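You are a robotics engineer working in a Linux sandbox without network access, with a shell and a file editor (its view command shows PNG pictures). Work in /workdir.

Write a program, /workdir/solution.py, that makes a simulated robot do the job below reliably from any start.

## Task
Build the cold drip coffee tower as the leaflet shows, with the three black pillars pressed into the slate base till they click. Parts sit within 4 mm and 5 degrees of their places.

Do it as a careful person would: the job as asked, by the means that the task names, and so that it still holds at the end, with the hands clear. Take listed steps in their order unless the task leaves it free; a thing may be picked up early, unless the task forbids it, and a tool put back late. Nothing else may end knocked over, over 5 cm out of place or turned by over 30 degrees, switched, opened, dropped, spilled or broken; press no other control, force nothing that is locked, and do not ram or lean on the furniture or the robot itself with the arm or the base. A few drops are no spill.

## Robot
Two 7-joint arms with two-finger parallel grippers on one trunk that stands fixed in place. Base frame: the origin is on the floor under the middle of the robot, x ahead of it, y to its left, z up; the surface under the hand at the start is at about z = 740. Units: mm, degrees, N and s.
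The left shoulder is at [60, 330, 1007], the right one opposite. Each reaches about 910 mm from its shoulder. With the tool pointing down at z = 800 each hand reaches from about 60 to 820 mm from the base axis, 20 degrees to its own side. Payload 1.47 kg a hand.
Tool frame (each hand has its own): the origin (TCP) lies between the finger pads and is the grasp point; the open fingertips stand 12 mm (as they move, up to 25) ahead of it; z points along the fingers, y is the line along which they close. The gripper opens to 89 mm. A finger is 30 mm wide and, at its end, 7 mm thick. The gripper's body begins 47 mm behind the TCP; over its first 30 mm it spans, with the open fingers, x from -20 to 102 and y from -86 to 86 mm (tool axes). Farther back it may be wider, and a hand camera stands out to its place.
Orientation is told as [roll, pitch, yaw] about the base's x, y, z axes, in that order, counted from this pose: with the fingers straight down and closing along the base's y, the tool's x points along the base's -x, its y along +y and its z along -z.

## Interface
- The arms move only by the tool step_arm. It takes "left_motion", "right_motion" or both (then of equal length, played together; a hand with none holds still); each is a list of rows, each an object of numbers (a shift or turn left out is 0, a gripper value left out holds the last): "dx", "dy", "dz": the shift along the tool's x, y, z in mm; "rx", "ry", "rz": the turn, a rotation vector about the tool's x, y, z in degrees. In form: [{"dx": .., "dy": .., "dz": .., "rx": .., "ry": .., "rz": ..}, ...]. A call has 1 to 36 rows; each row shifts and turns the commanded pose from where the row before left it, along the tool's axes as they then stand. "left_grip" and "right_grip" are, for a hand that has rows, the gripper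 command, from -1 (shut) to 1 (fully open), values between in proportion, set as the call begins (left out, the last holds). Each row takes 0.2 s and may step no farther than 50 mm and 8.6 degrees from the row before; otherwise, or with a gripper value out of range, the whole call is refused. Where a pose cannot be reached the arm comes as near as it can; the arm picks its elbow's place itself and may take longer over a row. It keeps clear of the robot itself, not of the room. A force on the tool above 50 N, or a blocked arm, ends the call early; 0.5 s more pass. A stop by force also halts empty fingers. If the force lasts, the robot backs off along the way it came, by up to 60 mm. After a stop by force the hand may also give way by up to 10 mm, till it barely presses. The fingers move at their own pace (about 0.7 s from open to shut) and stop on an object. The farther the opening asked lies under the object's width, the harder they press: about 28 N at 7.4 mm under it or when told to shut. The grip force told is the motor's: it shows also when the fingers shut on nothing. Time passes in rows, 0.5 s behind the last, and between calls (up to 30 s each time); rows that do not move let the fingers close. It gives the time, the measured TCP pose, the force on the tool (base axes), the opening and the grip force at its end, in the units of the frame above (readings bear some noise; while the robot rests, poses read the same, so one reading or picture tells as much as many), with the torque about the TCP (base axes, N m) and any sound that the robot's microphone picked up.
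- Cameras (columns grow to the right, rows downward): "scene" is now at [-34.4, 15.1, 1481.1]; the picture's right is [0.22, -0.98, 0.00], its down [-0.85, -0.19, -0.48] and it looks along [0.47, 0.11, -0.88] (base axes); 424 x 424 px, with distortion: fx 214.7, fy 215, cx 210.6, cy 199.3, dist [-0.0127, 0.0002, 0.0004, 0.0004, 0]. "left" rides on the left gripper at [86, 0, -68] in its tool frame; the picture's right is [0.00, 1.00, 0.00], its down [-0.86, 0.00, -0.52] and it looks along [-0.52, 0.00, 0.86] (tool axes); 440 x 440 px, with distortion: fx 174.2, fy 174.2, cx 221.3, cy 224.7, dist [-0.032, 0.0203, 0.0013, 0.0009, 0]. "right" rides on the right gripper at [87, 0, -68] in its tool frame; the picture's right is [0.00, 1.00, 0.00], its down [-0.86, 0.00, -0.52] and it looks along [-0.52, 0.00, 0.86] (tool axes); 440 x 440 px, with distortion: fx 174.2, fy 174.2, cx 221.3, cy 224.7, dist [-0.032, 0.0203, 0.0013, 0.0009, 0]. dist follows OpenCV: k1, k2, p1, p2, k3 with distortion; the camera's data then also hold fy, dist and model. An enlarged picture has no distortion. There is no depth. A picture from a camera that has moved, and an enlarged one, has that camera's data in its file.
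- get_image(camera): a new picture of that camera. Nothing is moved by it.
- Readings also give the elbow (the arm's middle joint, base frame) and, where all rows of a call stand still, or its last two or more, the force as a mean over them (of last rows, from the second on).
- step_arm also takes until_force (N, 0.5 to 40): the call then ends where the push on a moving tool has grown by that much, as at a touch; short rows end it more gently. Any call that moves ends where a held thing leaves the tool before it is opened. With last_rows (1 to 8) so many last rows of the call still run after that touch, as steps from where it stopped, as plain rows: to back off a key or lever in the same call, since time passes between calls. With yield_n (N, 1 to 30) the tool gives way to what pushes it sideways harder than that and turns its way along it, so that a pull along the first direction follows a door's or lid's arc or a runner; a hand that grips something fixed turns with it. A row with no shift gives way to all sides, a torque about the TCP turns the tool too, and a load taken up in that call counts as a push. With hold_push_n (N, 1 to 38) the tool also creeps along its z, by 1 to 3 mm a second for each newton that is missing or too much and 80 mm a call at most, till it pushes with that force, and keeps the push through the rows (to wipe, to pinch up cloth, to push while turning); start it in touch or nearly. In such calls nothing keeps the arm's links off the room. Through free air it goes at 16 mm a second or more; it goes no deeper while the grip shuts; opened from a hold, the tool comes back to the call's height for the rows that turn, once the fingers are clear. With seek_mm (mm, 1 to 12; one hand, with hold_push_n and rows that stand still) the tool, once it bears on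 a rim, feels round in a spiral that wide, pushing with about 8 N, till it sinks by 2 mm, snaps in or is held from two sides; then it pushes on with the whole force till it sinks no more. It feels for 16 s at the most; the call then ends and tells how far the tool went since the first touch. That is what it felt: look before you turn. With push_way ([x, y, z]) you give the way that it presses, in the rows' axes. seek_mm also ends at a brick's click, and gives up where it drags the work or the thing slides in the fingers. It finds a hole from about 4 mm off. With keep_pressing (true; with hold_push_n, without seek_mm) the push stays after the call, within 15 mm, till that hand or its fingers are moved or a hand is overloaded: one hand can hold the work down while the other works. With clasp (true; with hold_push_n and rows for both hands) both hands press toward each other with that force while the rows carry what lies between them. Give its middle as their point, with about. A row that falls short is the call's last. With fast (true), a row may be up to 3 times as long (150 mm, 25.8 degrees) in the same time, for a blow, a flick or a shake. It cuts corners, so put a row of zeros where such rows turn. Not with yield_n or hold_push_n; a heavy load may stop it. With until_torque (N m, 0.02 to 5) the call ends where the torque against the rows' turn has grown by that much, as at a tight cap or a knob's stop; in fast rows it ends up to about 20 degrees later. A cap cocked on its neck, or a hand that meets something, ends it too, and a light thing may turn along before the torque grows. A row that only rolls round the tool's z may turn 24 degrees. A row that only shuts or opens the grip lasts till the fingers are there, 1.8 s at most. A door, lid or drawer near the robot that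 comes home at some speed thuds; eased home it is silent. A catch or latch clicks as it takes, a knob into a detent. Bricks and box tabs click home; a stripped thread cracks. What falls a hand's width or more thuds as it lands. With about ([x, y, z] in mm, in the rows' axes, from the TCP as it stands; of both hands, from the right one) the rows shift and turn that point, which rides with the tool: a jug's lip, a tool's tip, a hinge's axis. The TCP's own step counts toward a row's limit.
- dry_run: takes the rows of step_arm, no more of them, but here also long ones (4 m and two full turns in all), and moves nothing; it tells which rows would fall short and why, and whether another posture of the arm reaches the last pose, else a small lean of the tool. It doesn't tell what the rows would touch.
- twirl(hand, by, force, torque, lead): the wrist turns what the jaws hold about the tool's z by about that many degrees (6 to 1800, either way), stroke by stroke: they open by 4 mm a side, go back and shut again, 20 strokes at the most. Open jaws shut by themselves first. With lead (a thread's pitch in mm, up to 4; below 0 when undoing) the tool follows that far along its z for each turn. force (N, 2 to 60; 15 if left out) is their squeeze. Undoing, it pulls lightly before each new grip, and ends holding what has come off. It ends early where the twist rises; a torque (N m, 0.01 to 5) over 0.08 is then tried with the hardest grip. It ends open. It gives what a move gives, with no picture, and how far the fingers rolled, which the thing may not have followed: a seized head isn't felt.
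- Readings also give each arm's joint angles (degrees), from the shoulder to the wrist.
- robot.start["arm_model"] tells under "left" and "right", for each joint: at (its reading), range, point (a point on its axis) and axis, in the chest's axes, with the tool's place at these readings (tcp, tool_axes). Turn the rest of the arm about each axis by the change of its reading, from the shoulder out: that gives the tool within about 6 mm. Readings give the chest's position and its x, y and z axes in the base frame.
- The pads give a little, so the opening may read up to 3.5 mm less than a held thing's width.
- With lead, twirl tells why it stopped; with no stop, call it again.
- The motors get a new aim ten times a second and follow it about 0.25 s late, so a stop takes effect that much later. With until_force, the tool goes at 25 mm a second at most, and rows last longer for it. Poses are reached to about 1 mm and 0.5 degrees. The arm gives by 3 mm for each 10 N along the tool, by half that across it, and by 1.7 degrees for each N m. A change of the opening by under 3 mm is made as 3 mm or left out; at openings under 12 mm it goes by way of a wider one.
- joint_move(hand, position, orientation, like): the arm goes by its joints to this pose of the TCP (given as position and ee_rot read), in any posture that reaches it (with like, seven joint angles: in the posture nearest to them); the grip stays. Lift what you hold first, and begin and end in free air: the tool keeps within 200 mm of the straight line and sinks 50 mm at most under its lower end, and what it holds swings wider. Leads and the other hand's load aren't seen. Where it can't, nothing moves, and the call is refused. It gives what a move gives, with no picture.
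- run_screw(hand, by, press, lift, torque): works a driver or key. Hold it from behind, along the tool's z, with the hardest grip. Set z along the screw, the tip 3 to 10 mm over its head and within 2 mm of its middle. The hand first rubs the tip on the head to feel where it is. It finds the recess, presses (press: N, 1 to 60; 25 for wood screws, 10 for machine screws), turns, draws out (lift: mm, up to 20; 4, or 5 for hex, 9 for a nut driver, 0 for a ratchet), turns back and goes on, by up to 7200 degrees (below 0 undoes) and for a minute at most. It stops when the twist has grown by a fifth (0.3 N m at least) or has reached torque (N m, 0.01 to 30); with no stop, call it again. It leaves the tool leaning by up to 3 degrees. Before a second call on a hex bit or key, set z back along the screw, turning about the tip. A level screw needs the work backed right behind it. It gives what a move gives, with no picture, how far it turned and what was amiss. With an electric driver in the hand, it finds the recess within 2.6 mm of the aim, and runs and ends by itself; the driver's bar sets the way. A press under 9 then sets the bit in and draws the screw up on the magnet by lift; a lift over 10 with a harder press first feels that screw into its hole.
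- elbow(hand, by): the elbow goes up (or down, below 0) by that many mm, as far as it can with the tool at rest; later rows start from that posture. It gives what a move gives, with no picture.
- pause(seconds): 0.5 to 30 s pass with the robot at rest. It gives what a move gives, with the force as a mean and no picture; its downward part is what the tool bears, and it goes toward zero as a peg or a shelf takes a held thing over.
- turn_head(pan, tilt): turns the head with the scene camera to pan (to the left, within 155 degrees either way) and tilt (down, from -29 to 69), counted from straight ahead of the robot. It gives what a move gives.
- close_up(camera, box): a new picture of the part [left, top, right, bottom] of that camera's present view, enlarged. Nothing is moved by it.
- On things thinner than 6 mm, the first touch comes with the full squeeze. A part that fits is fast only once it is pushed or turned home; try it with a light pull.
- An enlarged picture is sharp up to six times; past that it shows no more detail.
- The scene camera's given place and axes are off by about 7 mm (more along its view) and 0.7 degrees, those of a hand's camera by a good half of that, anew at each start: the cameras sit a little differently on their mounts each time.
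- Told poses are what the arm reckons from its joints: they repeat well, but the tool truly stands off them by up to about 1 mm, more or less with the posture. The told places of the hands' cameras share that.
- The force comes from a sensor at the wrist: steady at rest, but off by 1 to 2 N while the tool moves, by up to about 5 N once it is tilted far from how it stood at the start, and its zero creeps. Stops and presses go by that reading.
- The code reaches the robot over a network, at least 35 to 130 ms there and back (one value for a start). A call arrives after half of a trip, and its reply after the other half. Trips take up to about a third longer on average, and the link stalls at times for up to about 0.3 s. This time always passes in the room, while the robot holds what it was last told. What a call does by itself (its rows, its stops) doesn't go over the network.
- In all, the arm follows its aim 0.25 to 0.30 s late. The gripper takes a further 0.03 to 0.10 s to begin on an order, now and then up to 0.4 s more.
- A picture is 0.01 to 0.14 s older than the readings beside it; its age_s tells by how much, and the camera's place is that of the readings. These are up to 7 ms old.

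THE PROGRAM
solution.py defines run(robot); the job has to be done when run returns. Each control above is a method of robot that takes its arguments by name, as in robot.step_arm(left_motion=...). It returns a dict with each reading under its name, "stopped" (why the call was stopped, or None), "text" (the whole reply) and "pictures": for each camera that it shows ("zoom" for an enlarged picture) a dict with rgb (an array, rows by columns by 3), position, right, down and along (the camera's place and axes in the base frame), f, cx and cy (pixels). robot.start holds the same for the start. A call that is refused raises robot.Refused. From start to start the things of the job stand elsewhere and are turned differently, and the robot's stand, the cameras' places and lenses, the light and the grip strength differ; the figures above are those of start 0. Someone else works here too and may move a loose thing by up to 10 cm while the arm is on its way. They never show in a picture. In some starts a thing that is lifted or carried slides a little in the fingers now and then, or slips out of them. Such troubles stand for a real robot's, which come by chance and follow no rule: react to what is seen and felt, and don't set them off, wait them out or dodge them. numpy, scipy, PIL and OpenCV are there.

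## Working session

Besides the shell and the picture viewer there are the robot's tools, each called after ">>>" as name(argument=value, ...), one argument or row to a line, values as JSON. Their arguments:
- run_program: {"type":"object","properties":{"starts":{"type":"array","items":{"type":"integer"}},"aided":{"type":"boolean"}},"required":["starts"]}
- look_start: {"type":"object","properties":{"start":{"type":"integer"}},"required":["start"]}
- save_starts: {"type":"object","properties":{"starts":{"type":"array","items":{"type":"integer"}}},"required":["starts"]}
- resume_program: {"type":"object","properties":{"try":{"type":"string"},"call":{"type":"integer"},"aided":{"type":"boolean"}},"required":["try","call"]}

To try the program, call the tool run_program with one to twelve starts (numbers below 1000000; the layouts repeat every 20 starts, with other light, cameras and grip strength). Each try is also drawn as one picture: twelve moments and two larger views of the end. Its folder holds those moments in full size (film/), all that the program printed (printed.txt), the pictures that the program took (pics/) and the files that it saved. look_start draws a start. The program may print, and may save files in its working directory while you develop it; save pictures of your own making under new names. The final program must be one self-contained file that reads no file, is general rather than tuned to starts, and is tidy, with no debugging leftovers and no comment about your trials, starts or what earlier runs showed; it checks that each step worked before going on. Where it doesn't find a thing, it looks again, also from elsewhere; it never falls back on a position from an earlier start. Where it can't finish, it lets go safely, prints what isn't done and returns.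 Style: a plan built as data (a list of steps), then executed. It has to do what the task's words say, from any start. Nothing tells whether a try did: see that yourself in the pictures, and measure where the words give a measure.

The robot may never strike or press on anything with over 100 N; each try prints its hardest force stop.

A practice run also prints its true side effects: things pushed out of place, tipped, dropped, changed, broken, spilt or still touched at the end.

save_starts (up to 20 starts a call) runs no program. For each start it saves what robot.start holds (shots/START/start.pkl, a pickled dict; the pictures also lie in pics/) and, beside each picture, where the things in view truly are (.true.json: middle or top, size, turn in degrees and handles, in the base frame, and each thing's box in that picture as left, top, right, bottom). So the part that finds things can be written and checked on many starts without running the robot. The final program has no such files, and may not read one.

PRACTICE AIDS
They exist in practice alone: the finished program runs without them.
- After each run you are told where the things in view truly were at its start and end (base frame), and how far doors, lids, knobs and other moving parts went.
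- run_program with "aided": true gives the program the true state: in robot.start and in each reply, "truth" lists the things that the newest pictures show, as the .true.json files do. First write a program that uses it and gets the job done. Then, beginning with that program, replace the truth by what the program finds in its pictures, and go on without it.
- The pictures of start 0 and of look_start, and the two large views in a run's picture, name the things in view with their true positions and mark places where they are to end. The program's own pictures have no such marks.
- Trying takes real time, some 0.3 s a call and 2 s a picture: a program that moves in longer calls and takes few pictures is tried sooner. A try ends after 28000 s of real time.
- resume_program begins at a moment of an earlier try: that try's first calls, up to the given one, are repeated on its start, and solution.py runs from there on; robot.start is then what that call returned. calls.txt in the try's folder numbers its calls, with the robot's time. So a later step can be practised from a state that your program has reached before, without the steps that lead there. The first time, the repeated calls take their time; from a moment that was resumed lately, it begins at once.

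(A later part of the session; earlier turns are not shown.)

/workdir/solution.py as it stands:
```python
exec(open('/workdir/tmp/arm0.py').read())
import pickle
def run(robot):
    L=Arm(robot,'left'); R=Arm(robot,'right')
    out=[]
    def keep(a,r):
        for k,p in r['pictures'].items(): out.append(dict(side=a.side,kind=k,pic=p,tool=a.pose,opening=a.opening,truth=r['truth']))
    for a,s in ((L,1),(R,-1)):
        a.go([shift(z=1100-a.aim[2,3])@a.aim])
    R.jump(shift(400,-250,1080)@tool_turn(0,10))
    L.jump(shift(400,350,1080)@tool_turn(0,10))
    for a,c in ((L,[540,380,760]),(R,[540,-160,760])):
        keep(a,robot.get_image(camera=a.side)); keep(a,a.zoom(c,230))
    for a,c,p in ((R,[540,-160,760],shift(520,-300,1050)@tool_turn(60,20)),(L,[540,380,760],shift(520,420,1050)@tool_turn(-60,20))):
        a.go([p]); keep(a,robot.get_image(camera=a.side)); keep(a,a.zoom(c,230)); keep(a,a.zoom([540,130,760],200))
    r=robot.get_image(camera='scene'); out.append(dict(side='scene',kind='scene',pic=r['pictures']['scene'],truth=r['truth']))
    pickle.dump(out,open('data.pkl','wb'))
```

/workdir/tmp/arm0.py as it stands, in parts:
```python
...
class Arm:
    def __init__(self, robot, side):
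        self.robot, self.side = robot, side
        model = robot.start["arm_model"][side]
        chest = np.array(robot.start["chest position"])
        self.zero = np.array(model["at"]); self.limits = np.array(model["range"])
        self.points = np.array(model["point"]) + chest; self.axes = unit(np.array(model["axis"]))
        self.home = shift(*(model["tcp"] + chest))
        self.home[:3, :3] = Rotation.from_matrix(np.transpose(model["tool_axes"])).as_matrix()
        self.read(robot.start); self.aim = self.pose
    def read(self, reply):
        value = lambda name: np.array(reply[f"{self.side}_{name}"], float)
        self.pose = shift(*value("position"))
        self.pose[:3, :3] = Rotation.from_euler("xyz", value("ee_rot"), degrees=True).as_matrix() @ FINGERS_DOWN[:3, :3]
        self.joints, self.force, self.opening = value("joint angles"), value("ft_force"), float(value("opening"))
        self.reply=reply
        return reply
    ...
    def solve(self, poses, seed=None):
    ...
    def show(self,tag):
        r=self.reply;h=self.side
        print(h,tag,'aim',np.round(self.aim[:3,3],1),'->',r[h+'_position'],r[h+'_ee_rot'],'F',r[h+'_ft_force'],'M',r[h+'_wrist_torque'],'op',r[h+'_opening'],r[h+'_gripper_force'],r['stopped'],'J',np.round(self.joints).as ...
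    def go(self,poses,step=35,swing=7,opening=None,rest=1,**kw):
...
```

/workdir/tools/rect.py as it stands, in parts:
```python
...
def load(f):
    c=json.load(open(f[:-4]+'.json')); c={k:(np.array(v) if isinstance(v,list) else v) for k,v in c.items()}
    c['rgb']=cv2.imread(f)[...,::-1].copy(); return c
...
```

```bash
cd /workdir
cat > tools/build.py <<'E'
import sys,glob
text='\n\n'.join(open(f).read().strip('\n')+'\n' for f in sorted(glob.glob('/workdir/src/*.py')))
for f in sys.argv[1:]: text+='\n\n'+open(f).read()
open('/workdir/solution.py','w').write(text)
compile(text,'solution.py','exec')
print(len(text.split('\n')),'lines')
E
cat > src/a_head.py <<'E'
"""Builds the cold drip coffee tower with two arms. Lengths are in mm, angles in degrees, forces in N."""
from dataclasses import dataclass
from functools import cached_property, lru_cache
from itertools import product

import cv2
import numpy as np
from scipy.ndimage import map_coordinates
from scipy.spatial.transform import Rotation


class Failure(Exception):
    """Something did not work out; the step it belongs to may be tried again."""


# ---------------------------------------------------------------- poses (4 x 4 matrices)

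def shift(x=0.0, y=0.0, z=0.0):
    pose = np.eye(4)
    pose[:3, 3] = x, y, z
    return pose


def turn(x=0.0, y=0.0, z=0.0):
    """The pose that turns by a rotation vector."""
    pose = np.eye(4)
    pose[:3, :3] = Rotation.from_rotvec([x, y, z], degrees=True).as_matrix()
    return pose


def inverse(pose):
    return np.linalg.inv(pose)


def apply(pose, points):
    """The points as one pose, or each of a stack of poses, carries them."""
    points = np.asarray(points, float)
    origin = pose[..., :3, 3] if points.ndim == 1 else pose[..., None, :3, 3]
    return points @ np.swapaxes(pose[..., :3, :3], -1, -2) + origin


def rotation_vector(pose):
    return Rotation.from_matrix(pose[..., :3, :3]).as_rotvec(degrees=True)


def length(vectors):
    return np.linalg.norm(vectors, axis=-1)


def unit(vectors):
    return vectors / np.maximum(length(vectors)[..., None], 1e-9)


def distance(a, b):
    return float(length(a[:3, 3] - b[:3, 3]))


def bearing(vectors):
    return np.degrees(np.arctan2(vectors[..., 1], vectors[..., 0]))


def wrapped(angle):
    return (angle + 180) % 360 - 180


def tilt(pose):
    return np.degrees(np.arccos(np.clip(pose[..., 2, 2], -1, 1)))


def upright(pose):
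    """The pose with its place and yaw, but without its tilt."""
    return shift(*pose[:3, 3]) @ turn(z=bearing(pose[:3, 0]))


def blend(a, b, share):
    """The pose at a share of the straight way from a to b."""
    pose = a @ turn(*rotation_vector(inverse(a) @ b) * share)
    pose[:3, 3] = a[:3, 3] + (b[:3, 3] - a[:3, 3]) * share
    return pose


FINGERS_DOWN = turn(y=180)


def tool_turn(heading, lean):
    """Fingers down with the camera on the side of the heading, then leant so that they point that way."""
    return turn(z=heading + 180) @ turn(y=lean) @ FINGERS_DOWN
E
cat > src/b_shapes.py <<'E'
# ---------------------------------------------------------------- what the things are like

TABLE = 740.0


@dataclass(frozen=True)
class Solid:
    """An upright prism with round corners; without straight sides it is a cylinder."""
    low: float
    high: float
    radius: float
    colour: str = ""
    straight: tuple = (0.0, 0.0)
    centre: tuple = (0.0, 0.0)

    def side_distance(self, points):
        """How far the points lie outside of the outline, seen from above."""
        over = np.abs(points[..., :2] - self.centre) - self.straight
        return length(np.maximum(over, 0)) + np.minimum(over.max(-1), 0) - self.radius

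    def outline(self, z, count):
        """Points all round at a height, with the outline's direction at each."""
        angles = np.linspace(0, 2 * np.pi, 1441)
        outward = np.stack([np.cos(angles + 1e-6), np.sin(angles + 1e-6)], 1)
        ring = self.centre + np.sign(outward) * self.straight + self.radius * outward
        along = np.r_[0, np.cumsum(length(np.diff(ring, axis=0)))]
        at = (np.arange(count) + 0.5) / count * along[-1]
        points, ahead = (np.stack([np.interp(s, along, ring[:, 0]), np.interp(s, along, ring[:, 1]),
                                   np.full(count, float(z))], 1) for s in (at, at + 0.01))
        return points, unit(ahead - points)


def block(x, y, z, colour="", radius=0.0):
    """The solid that spans three ranges."""
    return Solid(*z, radius, colour, ((x[1] - x[0]) / 2 - radius, (y[1] - y[0]) / 2 - radius),
                 (sum(x) / 2, sum(y) / 2))


@dataclass(frozen=True)
class Kind:
    name: str
    solids: tuple
    holes: tuple = ()
    width: float = 0.0
    grip: tuple = (0.0, 0.0, 0.0)
    room: float = 24.0

    @property
    def round(self):
        return not any(any(solid.straight) for solid in self.solids)

    @property
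    def height(self):
        return max(solid.high for solid in self.solids)

    @property
    def radius(self):
        return max(solid.radius + length(np.abs(solid.centre) + solid.straight) for solid in self.solids)


PILLAR_SPOTS = ((-62.0, -22.0), (62.0, -22.0), (0.0, 56.0))

BASE = Kind("slate base", (block((-85, 85), (-65.5, 79.5), (0, 24), "slate", 2), Solid(24, 30, 34, "brass")),
            tuple(Solid(12, 24, 6, "black", centre=spot) for spot in PILLAR_SPOTS))
DECK = Kind("walnut deck", (block((-77, 77), (-40, 71), (0, 10), "walnut", 8),),
            (Solid(0, 10, 20.7), *(Solid(0, 10, 6, centre=spot) for spot in PILLAR_SPOTS)),
            width=50, grip=(0, 46, 1), room=16)
BLACK_PILLAR = Kind("black pillar", (Solid(0, 12, 5, "brass"), Solid(12, 107, 9, "black"), Solid(107, 130, 5, "brass")),
                    width=18, grip=(0, 0, 72))
BRASS_PILLAR = Kind("brass pillar", (Solid(0, 85, 9, "brass"), Solid(85, 99, 5, "brass")),
                    width=18, grip=(0, 0, 52))
BEAKER = Kind("glass beaker", (Solid(0, 68, 29, "glass"),), width=58, grip=(0, 0, 44), room=20)
CUP = Kind("grounds cup", (Solid(0, 22, 20, "glass"), Solid(22, 27, 27, "brass"), Solid(27, 67, 24, "glass")),
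           width=48, grip=(0, 0, 44), room=20)
SCREEN = Kind("drip screen", (Solid(0, 3, 20.5, "white"), Solid(3, 26, 5.5, "white")), width=11, grip=(0, 0, 16))
TANK = Kind("water tank", (Solid(0, 25, 6, "brass"), Solid(25, 34, 20, "brass"), Solid(34, 96, 30, "blue")),
            width=60, grip=(0, 0, 70), room=20)
LID = Kind("tank lid", (Solid(0, 5, 27, "walnut"), Solid(5, 11, 30, "walnut"), Solid(11, 31, 7.5, "brass")),
           width=15, grip=(0, 0, 17))

BOARD = block((-160, 160), (-125, 125), (0, 8), "bamboo", 12)
PEG_BOARD = Kind("bamboo peg board", (BOARD, block((-24, 150), (-118, -50), (8, 46), "bamboo")))
RACK_BOARD = Kind("bamboo rack board", (BOARD,))
LEAFLET = Kind("leaflet", tuple(block((15 * n, 400), (-500, 500), (0, 30 * n + 30)) for n in range(9)))
TABLE_TOP = Kind("table", (block((0, 2000), (-2000, 2000), (-30, 0)),))


@dataclass(eq=False)
class Thing:
    kind: Kind
    pose: np.ndarray

    def point(self, z):
        return apply(self.pose, (0, 0, z))

    def skin(self):
        """Points on the thing's edges, in its own frame."""
        return np.vstack([solid.outline(z, 48 if any(solid.straight) else 12)[0] for solid in self.kind.solids
                          for z in np.linspace(solid.low, solid.high, 2 + int(solid.high - solid.low) // 20)])

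    def shadows(self):
        """Upright prisms that cover the thing from above, each with the pose of its frame."""
        for solid in self.kind.solids:
            if any(solid.straight):
                top = apply(self.pose, solid.outline(solid.high, 16)[0])[:, 2].max()
                frame = upright(self.pose)
                yield frame, Solid(0, top - frame[2, 3], solid.radius, "", solid.straight, solid.centre)
            else:
                a, b = self.point(solid.low), self.point(solid.high)
                top = abs(b - a)[2] / 2 + solid.radius * length(self.pose[:2, 2])
                yield (shift(*(a + b) / 2) @ turn(z=bearing(b - a)),
                       Solid(0, top, solid.radius, "", (length((b - a)[:2]) / 2, 0)))


def gaps(points, things, within):
    """For each prism near the points: how far they are beside it, and how far above it."""
    flat = points.reshape(-1, 3)
    low, high = flat.min(0), flat.max(0)
    for thing in things:
        for frame, solid in thing.shadows():
            if solid.side_distance(apply(inverse(frame), (low + high) / 2)) < length((high - low)[:2]) / 2 + within:
                local = apply(inverse(frame), flat).reshape(points.shape)
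                yield solid.side_distance(local), local[..., 2] - solid.high


def clearance(points, things, most=100.0):
    """The least room round each set of points as it comes straight down to where it is."""
    least = np.full(len(points), most)
    for beside, above in gaps(points, things, most):
        least = np.minimum(least, np.maximum(beside, above).min(-1))
    return least


def lift_needed(points, things, margin):
    """How far each set of points has to rise to pass over the things."""
    lift = np.zeros(len(points))
    for beside, above in gaps(points, things, margin):
        lift = np.maximum(lift, np.where(beside < margin, margin - above, 0).max(-1))
    return lift


# ---------------------------------------------------------------- what the hand is like

def fingertip(opening):
    """How far the fingertips stand ahead of the TCP."""
    return float(np.sqrt(55 ** 2 - max(opening / 2 - 9, 0) ** 2) - 30)


@lru_cache
def hand_blocks(opening):
    tip, inner = fingertip(opening), opening / 2
    finger = [((-15, 15), (inner, inner + 7), (tip - 42, tip)),
              ((-8, 8), (inner, inner + 13), (tip - 45, tip - 9)),
              ((-16, 16), (inner, inner + 24), (tip - 58, tip - 34)),
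              ((-16, 16), (inner, inner + 48), (tip - 90, tip - 56))]
    mirrored = [(x, (-y[1], -y[0]), z) for x, y, z in finger]
    body = [((-22, 22), (-48, 48), (-80, -47)), ((-37, 37), (-52, 52), (-150, -75)),
            ((-58, -30), (-20, 20), (-120, -80)), ((30, 104), (-25, 25), (-110, -52)),
            ((-48, 48), (-48, 48), (-200, -140))]
    return tuple(block(*spans) for spans in finger + mirrored + body)


@lru_cache
def hand_skin(opening):
    """Points on the hand's edges and front faces, in the tool's frame."""
    points = []
    for solid in hand_blocks(opening):
        spacing = 7 if solid.high > -25 else 14
        spans = [(c - s, c + s) for c, s in zip(solid.centre, solid.straight)] + [(solid.low, solid.high)]
        grid = np.array(list(product(*(np.linspace(a, b, 2 + int((b - a) / spacing)) for a, b in spans))))
        on_face = np.isclose(grid[..., None], spans).any(-1)
        points.append(grid[(on_face.sum(1) > 1) | np.isclose(grid[:, 2], solid.high)])
    return np.vstack(points)


def grasp_pose(kind, spin, lean):
    """The tool's pose in a part's frame. A leaning hand takes the part near its fingers' lower corner."""
    toward_corner = max(0.0, 15 - 4 / np.sin(np.radians(max(abs(lean), 1)))) * np.sign(lean)
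    return shift(*kind.grip) @ tool_turn(spin, lean) @ shift(toward_corner, 0, -fingertip(kind.width))
E
cat > src/c_arm.py <<'E'
# ---------------------------------------------------------------- an arm

class Arm:
    """One arm: its readings, a model of its joints, and its moves. `aim` is the pose that it was last told."""

    def __init__(self, robot, side):
        self.robot, self.side = robot, side
        model, chest = robot.start["arm_model"][side], np.array(robot.start["chest position"])
        self.model_joints, self.limits = np.array(model["at"]), np.array(model["range"])
        self.pivots, self.axes = np.array(model["point"]) + chest, unit(np.array(model["axis"]))
        self.model_pose = shift(*(model["tcp"] + chest))
        self.model_pose[:3, :3] = Rotation.from_matrix(np.transpose(model["tool_axes"])).as_matrix()
        self.shoulder = self.pivots[0]
        self.read(robot.start)
        self.aim = self.pose
        self.load = self.hold = None

    def read(self, reply):
        def value(name):
            return np.array(reply[f"{self.side}_{name}"], float)

        self.pose = shift(*value("position"))
        self.pose[:3, :3] = Rotation.from_euler("xyz", value("ee_rot"), degrees=True).as_matrix() @ FINGERS_DOWN[:3, :3]
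        self.joints, self.opening = value("joint angles"), float(value("opening"))
        self.force, self.torque = value("ft_force"), value("wrist_torque")
        return reply

    def forward(self, joints):
        """The tool's poses, and the joints' pivots and axes, for a stack of joint angles."""
        carried = np.tile(np.eye(4), (len(joints), 1, 1))
        pivots, axes = [], []
        for pivot, axis, angles in zip(self.pivots, self.axes, (joints - self.model_joints).T):
            pivots.append(apply(carried, pivot))
            axes.append(carried[:, :3, :3] @ axis)
            carried[:, :3, :3] = carried[:, :3, :3] @ Rotation.from_rotvec(np.outer(angles, axis), True).as_matrix()
            carried[:, :3, 3] = pivots[-1] - carried[:, :3, :3] @ pivot
        return carried @ self.model_pose, np.stack(pivots, 1), np.stack(axes, 1)

    def postures(self, poses):
        """Joint angles with the elbow up for a stack of poses, the joints' pivots, and how awkward each posture is."""
        joints = np.tile([0.0, 20, 0, 90, 0, 90, 0], (len(poses), 1))
        joints[:, 0] = bearing(poses[:, :3, 3] - self.shoulder) * self.axes[0, 2]
        joints[:, 6] = self.twist(poses) * -np.sign(self.axes[6] @ self.model_pose[:3, 2])
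        free = [0, 1, 3, 4, 5, 6]
        for _ in range(25):
            reached, pivots, axes = self.forward(joints)
            error = np.hstack([(poses[:, :3, 3] - reached[:, :3, 3]) / 300,
                               np.radians(rotation_vector(poses @ inverse(reached)))])
            effect = np.concatenate([np.cross(axes, reached[:, None, :3, 3] - pivots) / 300, axes], 2)[:, free]
            change = np.linalg.solve(effect @ effect.swapaxes(1, 2) + 1e-3 * np.eye(6), effect @ error[..., None])
            joints[:, free] += np.clip(np.degrees(change[..., 0]), -15, 15)
        spare = np.minimum(joints - self.limits[:, 0], self.limits[:, 1] - joints).min(1)
        stretch = length(pivots[:, 5] - self.shoulder)
        strain = (np.maximum(stretch - 590, 0) / 20) ** 2 + (np.maximum(40 - spare, 0) / 15) ** 2
        strain += (np.maximum(40 - joints[:, 5], 0) / 12) ** 2 + (joints[:, 4] / 45) ** 2
        strain[(length(error) > 0.003) | (spare < 2) | (stretch > 640)] = np.inf
        return joints, pivots, strain

    def twist(self, poses):
        """How far the camera's side of the hand is turned from pointing away from the shoulder."""
        return wrapped(bearing(poses[..., :3, 0]) - bearing(poses[..., :3, 3] - self.shoulder))

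    def straight_way(self, goal):
        """Poses from the aim to the goal; the hand turns the way round that its last joint allows."""
        start = self.aim
        outward = bearing(np.array([start, goal])[:, :3, 3] - self.shoulder)
        yaw = self.twist(goal) - self.twist(start) + outward[1] - outward[0]
        unturned = shift(*goal[:3, 3]) @ turn(z=-yaw) @ shift(*-goal[:3, 3]) @ goal
        way = []
        for share in np.linspace(0, 1, 2 + int(distance(start, goal) / 15 + abs(yaw) / 6)):
            pose = blend(start, unturned, share)
            pose[:3, :3] = turn(z=yaw * share)[:3, :3] @ pose[:3, :3]
            way.append(pose)
        return np.array(way)

    def rows(self, poses, pace):
        """Rows from the aim through the poses, none longer than the pace."""
        poses = [self.aim, *poses]
        rows_to = np.cumsum([0] + [max(distance(a, b) / pace, length(rotation_vector(inverse(a) @ b)) / min(pace, 8), 1e-6)
                                   for a, b in zip(poses, poses[1:])])
        places = np.interp(np.linspace(0, rows_to[-1], int(rows_to[-1]) + 2), rows_to, np.arange(len(poses)))
        legs = np.minimum(places.astype(int), len(poses) - 2)
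        way = [blend(poses[leg], poses[leg + 1], place - leg) for leg, place in zip(legs, places)]
        steps = [inverse(a) @ b for a, b in zip(way, way[1:])]
        return [dict(zip(("dx", "dy", "dz", "rx", "ry", "rz"), map(float, (*step[:3, 3], *rotation_vector(step)))))
                for step in steps]

    def move(self, *poses, pace=30.0, **options):
        """Goes through the poses. The reply tells whether the move was stopped."""
        rows = self.rows(poses, pace) + [{"dz": 0.0}]
        for part in np.array_split(rows, -(-len(rows) // 36)):
            reply = self.read(self.robot.step_arm(**{f"{self.side}_motion": list(part)}, **options))
            if reply["stopped"] or "out of reach" in reply["text"]:
                self.aim = self.pose
                return reply
        self.aim = poses[-1]
        return reply

    def go(self, *poses, pace=30.0, **options):
        """A move through free air."""
        reply = self.move(*poses, pace=pace, **options)
        if reply["stopped"] or distance(self.pose, poses[-1]) > 6:
            raise Failure(f"the {self.side} arm did not get through ({reply['stopped'] or 'out of reach'})")

    def correction(self, wanted, gain=1.0):
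        """The aim that makes up for how far the tool stands off the wanted pose."""
        return self.aim @ blend(np.eye(4), inverse(self.pose) @ wanted, gain)

    def settle(self, wanted, point):
        """Brings a point that rides with the tool to its wanted place, as exactly as the arm can."""
        for _ in range(4):
            if length((apply(self.pose, point) - apply(wanted, point))[:2]) < 0.35:
                return
            self.move(self.correction(wanted, 0.9), pace=4)

    def grip(self, opening):
        command = float(np.clip(opening / 44.5 - 1, -1, 1))
        self.read(self.robot.step_arm(**{f"{self.side}_motion": [{"dz": 0.0}], f"{self.side}_grip": command}))

    def swing_to(self, pose):
        """Goes by the joints to the elbow-up posture of a pose in free air."""
        turned = Rotation.from_matrix((pose @ FINGERS_DOWN)[:3, :3]).as_euler("xyz", degrees=True)
        self.read(self.robot.joint_move(hand=self.side, position=pose[:3, 3].tolist(), orientation=turned.tolist(),
                                        like=self.postures(pose[None])[0][0].tolist()))
        self.aim = pose

    def skin(self, opening=None):
        """Points on the hand and on what it holds, in the tool's frame."""
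        points = hand_skin(round(self.opening if opening is None else opening))
        return np.vstack([points, apply(self.hold, self.load.skin())]) if self.load else points
E
python3 - <<'E'
import pickle,numpy as np,glob,time
for f in sorted(glob.glob('/workdir/src/*.py')): exec(open(f).read())
class R: start=pickle.load(open('/workdir/shots/0/start.pkl','rb'))
for side in ('left','right'):
    a=Arm(R,side)
    P=np.array([shift(500,0,850)@tool_turn(h,10) for h in range(-180,180,45)])
    t=time.time(); q,p,s=a.postures(P); print(time.time()-t)
    print(np.c_[a.twist(P),q,s].round(1))
print(hand_skin(40).shape)
E
```

```text
0.007308483123779297
[[-1.431e+02  3.470e+01  2.850e+01  0.000e+00  9.690e+01  6.400e+00
   6.300e+01 -1.486e+02  8.000e-01]
 [-9.810e+01  3.350e+01  2.410e+01  0.000e+00  1.049e+02  1.220e+01
   5.360e+01 -1.090e+02  1.000e-01]
 [-5.310e+01  3.450e+01  1.960e+01  0.000e+00  1.136e+02  1.240e+01
   4.180e+01 -6.440e+01  1.000e-01]
 [-8.100e+00  3.650e+01  1.740e+01  0.000e+00  1.182e+02  2.600e+00
   3.450e+01 -1.050e+01  2.000e-01]
 [ 3.690e+01  3.860e+01  1.850e+01  0.000e+00  1.159e+02 -1.010e+01
   3.820e+01  4.610e+01  1.000e-01]
 [ 8.190e+01  4.010e+01  2.230e+01  0.000e+00  1.082e+02 -1.320e+01
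   4.930e+01  9.380e+01  1.000e-01]
 [ 1.269e+02  3.970e+01  2.710e+01  0.000e+00  9.940e+01 -8.800e+00
   6.020e+01  1.346e+02  0.000e+00]
 [ 1.719e+02  3.740e+01  2.980e+01  0.000e+00  9.450e+01 -1.400e+00
   6.560e+01  1.731e+02        inf]]
0.0069272518157958984
[[ 1.431e+02  3.470e+01  2.850e+01  0.000e+00  9.690e+01  6.400e+00
   6.300e+01 -1.486e+02  8.000e-01]
 [-1.719e+02  3.740e+01  2.980e+01  0.000e+00  9.450e+01 -1.500e+00
   6.560e+01  1.731e+02        inf]
 [-1.269e+02  3.970e+01  2.710e+01  0.000e+00  9.940e+01 -8.900e+00
   6.020e+01  1.345e+02  0.000e+00]
 [-8.190e+01  4.010e+01  2.230e+01  0.000e+00  1.083e+02 -1.320e+01
   4.930e+01  9.370e+01  1.000e-01]
 [-3.690e+01  3.860e+01  1.850e+01  0.000e+00  1.159e+02 -1.010e+01
   3.820e+01  4.610e+01  1.000e-01]
 [ 8.100e+00  3.650e+01  1.740e+01  0.000e+00  1.182e+02  2.600e+00
   3.450e+01 -1.050e+01  2.000e-01]
 [ 5.310e+01  3.440e+01  1.960e+01  0.000e+00  1.136e+02  1.240e+01
   4.180e+01 -6.450e+01  1.000e-01]
 [ 9.810e+01  3.350e+01  2.410e+01  0.000e+00  1.049e+02  1.220e+01
   5.360e+01 -1.090e+02  1.000e-01]]
(796, 3)
```

```bash
cd /workdir && cat > src/d_view.py <<'E'
# ---------------------------------------------------------------- pictures

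def camera_pose(picture):
    """The camera's told pose: x to the right of the picture, y down it, z along the view."""
    pose = shift(*picture["position"])
    axes = np.transpose([picture["right"], picture["down"], picture["along"]])
    pose[:3, :3] = Rotation.from_matrix(axes).as_matrix()
    return pose


class Camera:
    """A hand's camera. `error` is how it truly sits against where it is told to be."""

    def __init__(self, robot, arm):
        self.robot, self.arm = robot, arm
        self.lens = robot.start["pictures"][arm.side]
        self.mount = inverse(arm.pose) @ camera_pose(self.lens)
        self.error = np.eye(4)

    def wide(self):
        return View(self, self.robot.get_image(camera=self.arm.side)["pictures"][self.arm.side])

    def close(self, points):
        """An enlarged picture that holds the points."""
        local = apply(inverse(self.arm.pose @ self.mount @ self.error), points)
        pixels = local[:, :2] / np.maximum(local[:, 2:], 20) * self.lens["f"] + (self.lens["cx"], self.lens["cy"])
        size = len(self.lens["rgb"])
        pixels = np.clip(pixels, 0, size)
        half = float(np.clip(np.ptp(pixels, axis=0).max() / 2 + 8, size / 10, size / 2))
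        u, v = np.clip((pixels.min(0) + pixels.max(0)) / 2, half, size - half).tolist()
        reply = self.robot.close_up(camera=self.arm.side, box=[u - half, v - half, u + half, v + half])
        return View(self, reply["pictures"]["zoom"])


class View:
    """A picture with all that is needed to say where a point shows in it."""

    def __init__(self, camera, picture):
        self.camera, self.picture = camera, picture
        self.told, self.opening = camera_pose(picture), camera.arm.opening
        self.tool = self.told @ inverse(camera.mount)
E
cat > src/f_build.py <<'E'
# ---------------------------------------------------------------- building

MARGIN = 18.0
LEANS = (0, 12, 22, 32, 42)


def raised(pose, by):
    return shift(z=by) @ pose


class Builder:
    def __init__(self, robot):
        self.arms = [Arm(robot, "left"), Arm(robot, "right")]
        self.sight = Sight(robot, self.arms)
        self.tower = {}

    # -- getting about

    def obstacles(self, *left_out):
        return [thing for thing in self.sight.things if thing not in left_out]

    def above(self, arm, pose):
        """The lowest pose over this one at which the hand and its load are clear of everything."""
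        return raised(pose, lift_needed(apply(pose[None], arm.skin()), self.obstacles(arm.load), MARGIN)[0])

    def travel(self, arm, goal):
        """Goes over whatever lies between, and ends as near over the goal as is clear."""
        goal = self.above(arm, goal)
        way = arm.straight_way(goal)
        heights = way[:, 2, 3] + lift_needed(apply(way, arm.skin()), self.obstacles(arm.load), MARGIN)
        index = np.arange(len(way))
        slopes = np.linspace(-16, 16, 33)[:, None, None]
        way[:, 2, 3] = (heights + slopes * (index[:, None] - index)).max(2).min(0)
        if distance(way[0], arm.aim) > 3:
            arm.go(way[0], pace=15)
        arm.go(*way[1:], pace=22 if arm.load else 30)
        if distance(way[-1], goal) > 3:
            arm.go(goal, pace=15)

    def outward_pose(self, arm, place, lean):
        return shift(*place) @ tool_turn(bearing(place - arm.shoulder), lean)

    def park(self, arm):
        """Takes an arm out of the other's way, over the near outer corner of the board on its side."""
        side = np.sign(arm.shoulder[1])
        place = self.sight.boards[arm.side].point(340) + (-140, side * 130, 0)
        pose = self.outward_pose(arm, place, 5)
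        if distance(arm.aim, pose) > 5:
            self.travel(arm, pose)
            self.tidy_posture(arm)

    def tidy_posture(self, arm):
        if abs(arm.joints[2]) > 12:
            arm.swing_to(arm.aim)

    def take_over(self, arm):
        for other in self.arms:
            if other is not arm:
                self.park(other)

    # -- looking round

    def look_round(self):
        for arm in self.arms:
            arm.go(raised(arm.aim, max(TABLE + 370 - arm.aim[2, 3], 1)))
        for arm in self.arms[::-1]:
            arm.swing_to(self.outward_pose(arm, arm.shoulder * (1, 1, 0) + (400, 0, TABLE + 370), 25))
        self.sight.find_boards()
        for arm in self.arms:
            self.park(arm)
        for arm in self.arms[::-1]:
            self.take_over(arm)
            board = self.sight.boards[arm.side]
            views = []
            for twist, away in ((0, 440), (70 * np.sign(-arm.shoulder[1]), 400)):
                self.stand_off(arm, board.point(30), away, twist)
                views.append(self.sight.cameras[arm].close(apply(board.pose, Solid(0, 0, 30, "", (160, 125)).outline(60, 24)[0])))
            self.sight.find_parts(board, views)
            self.calibrate(arm)

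    def stand_off(self, arm, point, away, twist, sideways=0.0):
        """Takes the hand to where its camera has the point in the free part of its picture."""
        mount = self.sight.cameras[arm].mount
        seen_at = apply(mount, away * unit(np.array([0, -0.25, 1])))
        heading = bearing(point - arm.shoulder)
        poses = np.array([shift(*point) @ tool_turn(heading, lean) @ turn(z=twist) @ shift(*-seen_at)
                          for lean in range(0, 50, 5)])
        poses[:, 2, 3] += lift_needed(apply(poses, arm.skin()), self.obstacles(arm.load), MARGIN)
        rays = unit(point - apply(poses, mount[:3, 3]))
        costs = arm.postures(poses)[2] + 25 * length(rays[:, :2]) ** 2
        if np.isinf(costs.min()):
            raise Failure(f"the {arm.side} camera cannot get a view from there")
        self.travel(arm, poses[costs.argmin()])

    def calibrate(self, arm):
        views = []
        for twist, away in ((100, 260), (0, 330), (0, 200), (-100, 260)):
            base = self.sight.base
            self.stand_off(arm, base.point(24), away, twist * np.sign(-arm.shoulder[1]))
            views.append(self.sight.cameras[arm].close(apply(base.pose, base.skin())))
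        self.sight.calibrate(views)
        self.tower["base"] = self.sight.base

    # -- choosing a grasp

    def seat(self, step):
        """The pose that the step's part is to have, from the parts that carry it."""
        points = np.array([apply(self.tower[name].pose, step.seat) for name in step.onto])
        if len(points) == 1:
            return shift(*points[0])
        spots = np.array(PILLAR_SPOTS) @ (1, 1j)
        found = points[:, :2] @ (1, 1j)
        yaw = np.angle(np.vdot(spots - spots.mean(), found - found.mean()), deg=True)
        return shift(*points.mean(0)) @ turn(z=yaw) @ shift(-spots.mean().real, -spots.mean().imag)

    def costs(self, arm, thing, poses, grasps, left_out=()):
        """How awkward it is to have the hand at the part, and to come down to it, for each pose and grasp."""
        tools = poses @ grasps
        points = apply(tools, hand_skin(round(thing.kind.width + thing.kind.room)))
        room = clearance(points, self.obstacles(thing, *left_out), 20)
        hovers = tools.copy()
        both = np.concatenate([points, apply(tools @ inverse(grasps), thing.skin())], 1)
        hovers[:, 2, 3] += np.maximum(lift_needed(both, self.obstacles(thing), MARGIN), 60)
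        strain = np.maximum(arm.postures(tools)[2], arm.postures(hovers)[2])
        return np.where((room > 1) & (tools[:, 2, 2] < -0.6), strain + ((20 - room) / 5) ** 2, np.inf)

    def seat_options(self, arm, step, thing, grasp):
        """The ways that the part may be turned in its seat, and their costs."""
        spins = range(0, 360, 10) if thing.kind.round else (0,)
        turns = np.array([turn(z=spin) for spin in spins])
        return turns, self.costs(arm, thing, self.seat(step) @ turns, grasp, [self.tower[name] for name in step.onto])

    def choose(self, step, things):
        """The part, arm and grasp with which the step is easiest."""
        options = []
        for thing in things:
            kind = thing.kind
            for arm in sorted(self.arms, key=lambda arm: length(arm.shoulder[:2] - thing.pose[:2, 3]) * 0 + abs(arm.shoulder[1] + 130 - thing.pose[1, 3])):
                found = []
                for lean in LEANS:
                    for spins in [range(0, 360, 10)] if kind.round else [(0,), (180,)]:
                        grasps = np.array([grasp_pose(kind, spin, lean) for spin in spins])
                        taking = self.costs(arm, thing, thing.pose, grasps)
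                        grasp = grasps[taking.argmin()]
                        cost = taking.min() + self.seat_options(arm, step, thing, grasp)[1].min() + (lean / 16) ** 2
                        if np.isfinite(cost):
                            found.append((cost, thing, arm, grasp))
                options += found
                if found:
                    break
        if not options:
            raise Failure(f"no hand can bring the {step.name} to its place")
        return min(options, key=lambda option: option[0])[1:]

    # -- taking and placing

    def take(self, arm, thing, grasp):
        kind = thing.kind
        arm.grip(kind.width + kind.room)
        self.travel(arm, raised(thing.pose @ grasp, 50))
        expected = thing.pose
        self.sight.spot(arm, thing)
        if distance(thing.pose, expected) > 10:
            raise Failure(f"the {kind.name} has been moved")
        tool = thing.pose @ grasp
        arm.go(raised(tool, arm.aim[2, 3] - tool[2, 3]), pace=8)
        arm.go(tool, pace=5, until_force=6)
        arm.settle(tool, (0, 0, 15))
        arm.grip(0)
        if abs(arm.opening - kind.width) > 4:
            raise Failure(f"the fingers missed the {kind.name}")
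        arm.load, arm.hold = thing, inverse(grasp)
        arm.go(raised(arm.aim, 28), pace=4)

    def put(self, arm, step):
        thing = arm.load
        carriers = [self.tower[name] for name in step.onto]
        turns, costs = self.seat_options(arm, step, thing, inverse(arm.hold))
        spin = turns[costs.argmin()]

        def seated():
            return self.seat(step) @ spin @ inverse(arm.hold)

        aside = shift(*-50 * unit(seated()[:3, 0] * (1, 1, 0)))
        self.travel(arm, aside @ raised(seated(), step.depth + 30))
        self.sight.measure(arm, carriers)
        self.sight.measure_load(arm)
        self.travel(arm, seated())
        self.insert(arm, step, seated())
        if step.click:
            self.press(arm, step, seated())
        thing.pose = arm.pose @ arm.hold
        self.let_go(arm)

    def insert(self, arm, step, seated):
        foot = arm.hold[:3, 3]
        for n in range(13):
            off = 0.0 if n == 0 else 1.1 if n < 7 else 2.2
            target = shift(off * np.cos(n * np.pi / 3), off * np.sin(n * np.pi / 3)) @ seated
            over = raised(target, step.depth + 3)
            arm.go(over, pace=5, until_force=6)
            arm.settle(over, foot)
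            arm.move(raised(arm.aim, -step.depth - 6), pace=1.2, until_force=4)
            gap = arm.pose[2, 3] - seated[2, 3]
            if gap < (7 if step.click else 2):
                return
            arm.go(raised(arm.aim, step.depth + 3 - gap), pace=4)
        raise Failure(f"the {step.name} does not go into its place")

    def press(self, arm, step, seated):
        for _ in range(22):
            aim = arm.correction(raised(seated, arm.pose[2, 3] - seated[2, 3]), 0.8)
            reply = arm.move(raised(aim, -2), pace=6)
            if "snap" in reply["text"]:
                arm.move(raised(seated, arm.pose[2, 3] - seated[2, 3]), pace=6)
                return
        raise Failure(f"the {step.name} did not click")

    def let_go(self, arm):
        kind = arm.load.kind
        arm.grip(kind.width + kind.room)
        arm.load = arm.hold = None
        arm.go(self.above(arm, raised(arm.aim, 30)), pace=6)

    def carry_out(self, step):
        loose = [thing for thing in self.sight.things if thing.kind is step.kind and thing not in self.tower.values()]
        thing, arm, grasp = self.choose(step, loose)
        self.take_over(arm)
        self.take(arm, thing, grasp)
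        self.put(arm, step)
        self.sight.measure(arm, [thing])
        self.tower[step.name] = thing
E
cat > src/g_plan.py <<'E'
# ---------------------------------------------------------------- the plan, in the leaflet's order

@dataclass(frozen=True)
class Step:
    """A part goes `depth` deep into its `seat`, which is given in the frame of the parts that it goes `onto`."""
    name: str
    kind: Kind
    onto: tuple
    seat: tuple
    depth: float
    click: bool = False


BLACK_PILLARS = ("first black pillar", "second black pillar", "third black pillar")
BRASS_PILLARS = ("first brass pillar", "second brass pillar", "third brass pillar")

PLAN = [
    Step("beaker", BEAKER, ("base",), (0, 0, 24), 6),
    *[Step(name, BLACK_PILLAR, ("base",), (*spot, 12), 12, click=True) for name, spot in zip(BLACK_PILLARS, PILLAR_SPOTS)],
    Step("lower deck", DECK, BLACK_PILLARS, (0, 0, 107), 23),
    Step("grounds cup", CUP, ("lower deck",), (0, 0, -12), 22),
    Step("drip screen", SCREEN, ("grounds cup",), (0, 0, 51), 16),
    *[Step(name, BRASS_PILLAR, (below,), (0, 0, 117), 13) for name, below in zip(BRASS_PILLARS, BLACK_PILLARS)],
    Step("upper deck", DECK, BRASS_PILLARS, (0, 0, 85), 14),
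    Step("water tank", TANK, ("upper deck",), (0, 0, -24), 9),
    Step("lid", LID, ("water tank",), (0, 0, 91), 5),
]


def run(robot):
    builder = Builder(robot)
    builder.look_round()
    for step in PLAN:
        builder.carry_out(step)
    for arm in builder.arms:
        builder.park(arm)
E
cat > tmp/dev_log.py <<'E'
# ---- dev: logging wrapper
import pickle, time, traceback
LOGF = open('log.txt', 'w')
def log(*a):
    print(*a, file=LOGF, flush=True)
KINDS = {k.name: k for k in (BASE, DECK, BLACK_PILLAR, BRASS_PILLAR, BEAKER, CUP, SCREEN, TANK, LID, PEG_BOARD, RACK_BOARD)}
class Spy:
    def __init__(s, robot):
        s.r = robot; s.start = robot.start; s.Refused = robot.Refused; s.n = 0; s.truth = robot.start.get('truth'); s.clock = 0; s.calls=[]
    def __getattr__(s, name):
        def call(**kw):
            r = getattr(s.r, name)(**kw); s.n += 1; s.clock = r.get('clock', s.clock)
            if r.get('truth'): s.truth = r['truth']
            s.calls.append((s.n, name, {k: v for k, v in r.items() if k not in ('pictures', 'text')}))
            h = 'left' if 'left_motion' in kw or kw.get('hand') == 'left' or kw.get('camera') == 'left' else 'right'
            extra = [l for l in r['text'].split('\n') if not l.startswith(('left_', 'right_', 'clock', 'chest', 'head'))]
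            if name in ('get_image', 'close_up'): log(f'  #{s.n} {s.clock} {name} {h}')
            elif name == 'dry_run': log(f'  #{s.n}', extra)
            else:
                o = {k: (round(v,2) if isinstance(v,float) else v) for k, v in kw.items() if not k.endswith('motion') and k not in ('like', 'position', 'orientation', 'hand')}
                log(f'  #{s.n} {s.clock} {h[0]} n{len(kw.get(h + "_motion", []))}', o or '', r[h + '_position'], r[h + '_ee_rot'], 'F', r[h + '_ft_force'], 'M', r[h + '_wrist_torque'], 'op', r[h + '_opening'], 'J', np.round(r[h + '_joint angles']).astype(int).tolist(), ' '.join(extra)[:200])
            return r
        return call
def truth_pose(t):
    k = KINDS[t['name']]; c = np.array(t['centre'], float)
    yaw = t['yaw'] + (90 if 'board' in t['name'] else 0)
    P = shift(*c) @ turn(y=-t['tilt'] if t['tilt'] > 8 else 0) @ turn(z=yaw)
    return P @ shift(0, -{'slate base': 7, 'walnut deck': 15.5}.get(t['name'], 0), -t['size'][2] / 2)
SHOTS = []
def keep(tag, view, things=(), **kw):
    arm = view.camera.arm
    SHOTS.append(dict(tag=tag, side=arm.side, pic=view.picture, tool=view.tool, opening=view.opening, truth=SPY.truth, n=SPY.n,
                      world=[(t.kind.name, t.pose) for t in SIGHT.things], which=[SIGHT.things.index(t) for t in things],
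                      load=SIGHT.things.index(arm.load) if arm.load else None, hold=arm.hold, **kw))
_run = run
def run(robot):
    global SPY
    SPY = Spy(robot)
    t0 = time.process_time()
    try: _run(SPY)
    except Exception: log(traceback.format_exc()); print(traceback.format_exc()[-600:])
    finally:
        pickle.dump(dict(shots=SHOTS, calls=SPY.calls, start={k: v for k, v in robot.start.items()}), open('data.pkl', 'wb'))
        print('calls', SPY.n, 'clock', SPY.clock, 'cpu', round(time.process_time() - t0), 'pics', len(SHOTS))
def _trace(cls, name):
    f = getattr(cls, name)
    def g(self, *a, **k):
        log(name.upper(), *[getattr(x, 'name', None) or getattr(getattr(x, 'kind', None), 'name', None) or getattr(x, 'side', '') for x in a])
        try: return f(self, *a, **k)
        except Failure as e: log('FAILURE in', name, e); raise
    setattr(cls, name, g)
for _n in ('carry_out', 'take', 'put', 'insert', 'press', 'let_go', 'park', 'calibrate'): _trace(Builder, _n)
E
cat > tmp/dev_oracle.py <<'E'
# ---- dev: truth instead of sight
class Sight:
    def __init__(s, robot, arms):
        global SIGHT
        SIGHT = s
        s.robot, s.arms = robot, arms
        s.cameras = {a: Camera(robot, a) for a in arms}
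        s.things = [Thing(TABLE_TOP, shift(z=TABLE))]; s.boards = {}
    def add(s, truth):
        for t in truth:
            if t['name'] not in KINDS: continue
            P = truth_pose(t)
            if not any(x.kind.name == t['name'] and distance(x.pose, P) < 30 for x in s.things): s.things.append(Thing(KINDS[t['name']], P))
    def find_boards(s):
        s.add(s.robot.start['truth'])
        for a in s.arms:
            v = s.cameras[a].wide(); s.add(SPY.truth); keep('boards', v)
        one = lambda k: [t for t in s.things if t.kind is k][0]
        s.boards = dict(left=one(RACK_BOARD), right=one(PEG_BOARD)); s.base = one(BASE)
        c = (s.boards['left'].point(0) + s.boards['right'].point(0)) / 2
        s.things.append(Thing(LEAFLET, shift(c[0] + 175, c[1], TABLE)))
    def find_parts(s, board, views):
        s.add(SPY.truth)
        for v in views: keep('parts', v)
    def calibrate(s, views):
        for v in views: keep('calib', v, [s.base])
    def true(s, kind, near):
        c = [(distance(truth_pose(t), near), truth_pose(t), t) for t in SPY.truth if t['name'] == kind.name]
        return min(c, key=lambda x: x[0]) if c else (0, near, None)
    def spot(s, arm, thing):
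        s.measure(arm, [thing], 'spot')
    def measure(s, arm, things, tag='measure'):
        v = s.cameras[arm].close(np.vstack([apply(t.pose, t.skin()) for t in things])); keep(tag, v, things)
        for t in things:
            d, P, rec = s.true(t.kind, t.pose)
            if t.kind.round and (not rec or rec['tilt'] <= 8): P = shift(*P[:3, 3]) @ turn(z=bearing(t.pose[:3, 0]))
            log('   truth', t.kind.name, 'moved', (P - t.pose)[:3, 3].round(1), rec and (rec['centre'], rec['yaw'], rec['tilt'], rec['foot_top_z']))
            if d > 1.2 or not t.kind.round: t.pose = P
    def measure_load(s, arm):
        t = arm.load; E = arm.pose @ arm.hold
        v = s.cameras[arm].close(apply(E, t.skin())); keep('load', v, [t])
        d, P, rec = s.true(t.kind, E)
        e = (P @ shift(z=t.kind.height / 2) - E @ shift(z=t.kind.height / 2))[:3, 3]
        log('   load', t.kind.name, 'off', e.round(1), 'in tool', (arm.pose[:3, :3].T @ e).round(1), rec and rec['tilt'])
        if length(e) > 1.3: arm.hold = inverse(arm.pose) @ shift(*e) @ E
E
python3 tools/build.py tmp/dev_log.py tmp/dev_oracle.py
```

```text
817 lines
```

>>> run_program(
  starts=[0],
  aided=true,
)

```text
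start 0: the program ran to its end; ended at 258 s after 178 calls; force stops 0; side effects: tower low2 is still touched; picture: runs/009_start0/film.png
truly, at the start (base frame, mm): slate base middle [494.0, 193.0, 755.0], turned 179.0 degrees; brass pillar middle [411.0, -10.0, 797.0], turned -90.0 degrees; brass pillar middle [521.0, -10.0, 797.0], turned -90.0 degrees; brass pillar middle [631.0, -10.0, 797.0], turned -90.0 degrees; walnut deck middle [439.0, 465.0, 765.0], turned -90.0 degrees; walnut deck middle [603.0, 465.0, 765.0], turned -90.0 degrees; glass beaker middle [657.0, -69.0, 782.0], turned -94.0 degrees; grounds cup middle [533.0, -189.0, 797.0], turned -90.0 degrees; drip screen middle [495.0, -115.0, 761.0], turned 71.0 degrees; water tank middle [400.0, -211.0, 796.0], turned 150.0 degrees; tank lid middle [400.0, -74.0, 763.0], turned -11.0 degrees; black pillar middle [411.0, 330.0, 815.0], turned -90.0 degrees; black pillar middle [521.0, 330.0, 815.0], turned -90.0 degrees; black pillar middle [631.0, 330.0, 815.0], turned -90.0 degrees; bamboo peg board middle [521.0, -105.0, 763.0], turned -90.0 degrees; bamboo rack board middle [521.0, 425.0, 751.0], turned -90.0 degrees
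truly, at the end (base frame, mm): slate base middle [494.0, 193.0, 755.0], turned 179.0 degrees; brass pillar middle [411.0, -10.0, 797.0], turned -90.0 degrees; brass pillar middle [521.0, -10.0, 797.0], turned -90.0 degrees; brass pillar middle [631.0, -10.0, 797.0], turned -90.0 degrees; walnut deck middle [439.0, 465.0, 765.0], turned -90.0 degrees; walnut deck middle [603.0, 465.0, 765.0], turned -90.0 degrees; glass beaker middle [494.0, 201.0, 798.0], turned -10.0 degrees; grounds cup middle [533.0, -189.0, 797.0], turned -90.0 degrees; drip screen middle [495.0, -115.0, 761.0], turned 71.0 degrees; water tank middle [400.0, -211.0, 796.0], turned 150.0 degrees; tank lid middle [400.0, -74.0, 763.0], turned -11.0 degrees; black pillar middle [411.0, 330.0, 815.0], turned -90.0 degrees; black pillar middle [556.0, 222.0, 818.0], turned -120.0 degrees; black pillar middle [434.0, 224.0, 832.0], turned -179.0 degrees; bamboo rack board middle [521.0, 425.0, 751.0], turned -90.0 degrees; bamboo peg board middle [521.0, -105.0, 763.0], turned -90.0 degrees
^^^^^^^^^
  File "solution.py", line 675, in carry_out
    self.put(arm, step)
    ~~~~~~~~^^^^^^^^^^^
  File "solution.py", line 766, in g
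    try: return f(self, *a, **k)
                ~^^^^^^^^^^^^^^^
  File "solution.py", line 634, in put
    self.insert(arm, step, seated())
    ~~~~~~~~~~~^^^^^^^^^^^^^^^^^^^^^
  File "solution.py", line 766, in g
    try: return f(self, *a, **k)
                ~^^^^^^^^^^^^^^^
  File "solution.py", line 653, in insert
    raise Failure(f"the {step.name} does not go into its place")
<run_path>.Failure: the second black pillar does not go into its place

calls 178 clock 257.9 cpu 10 pics 25
```

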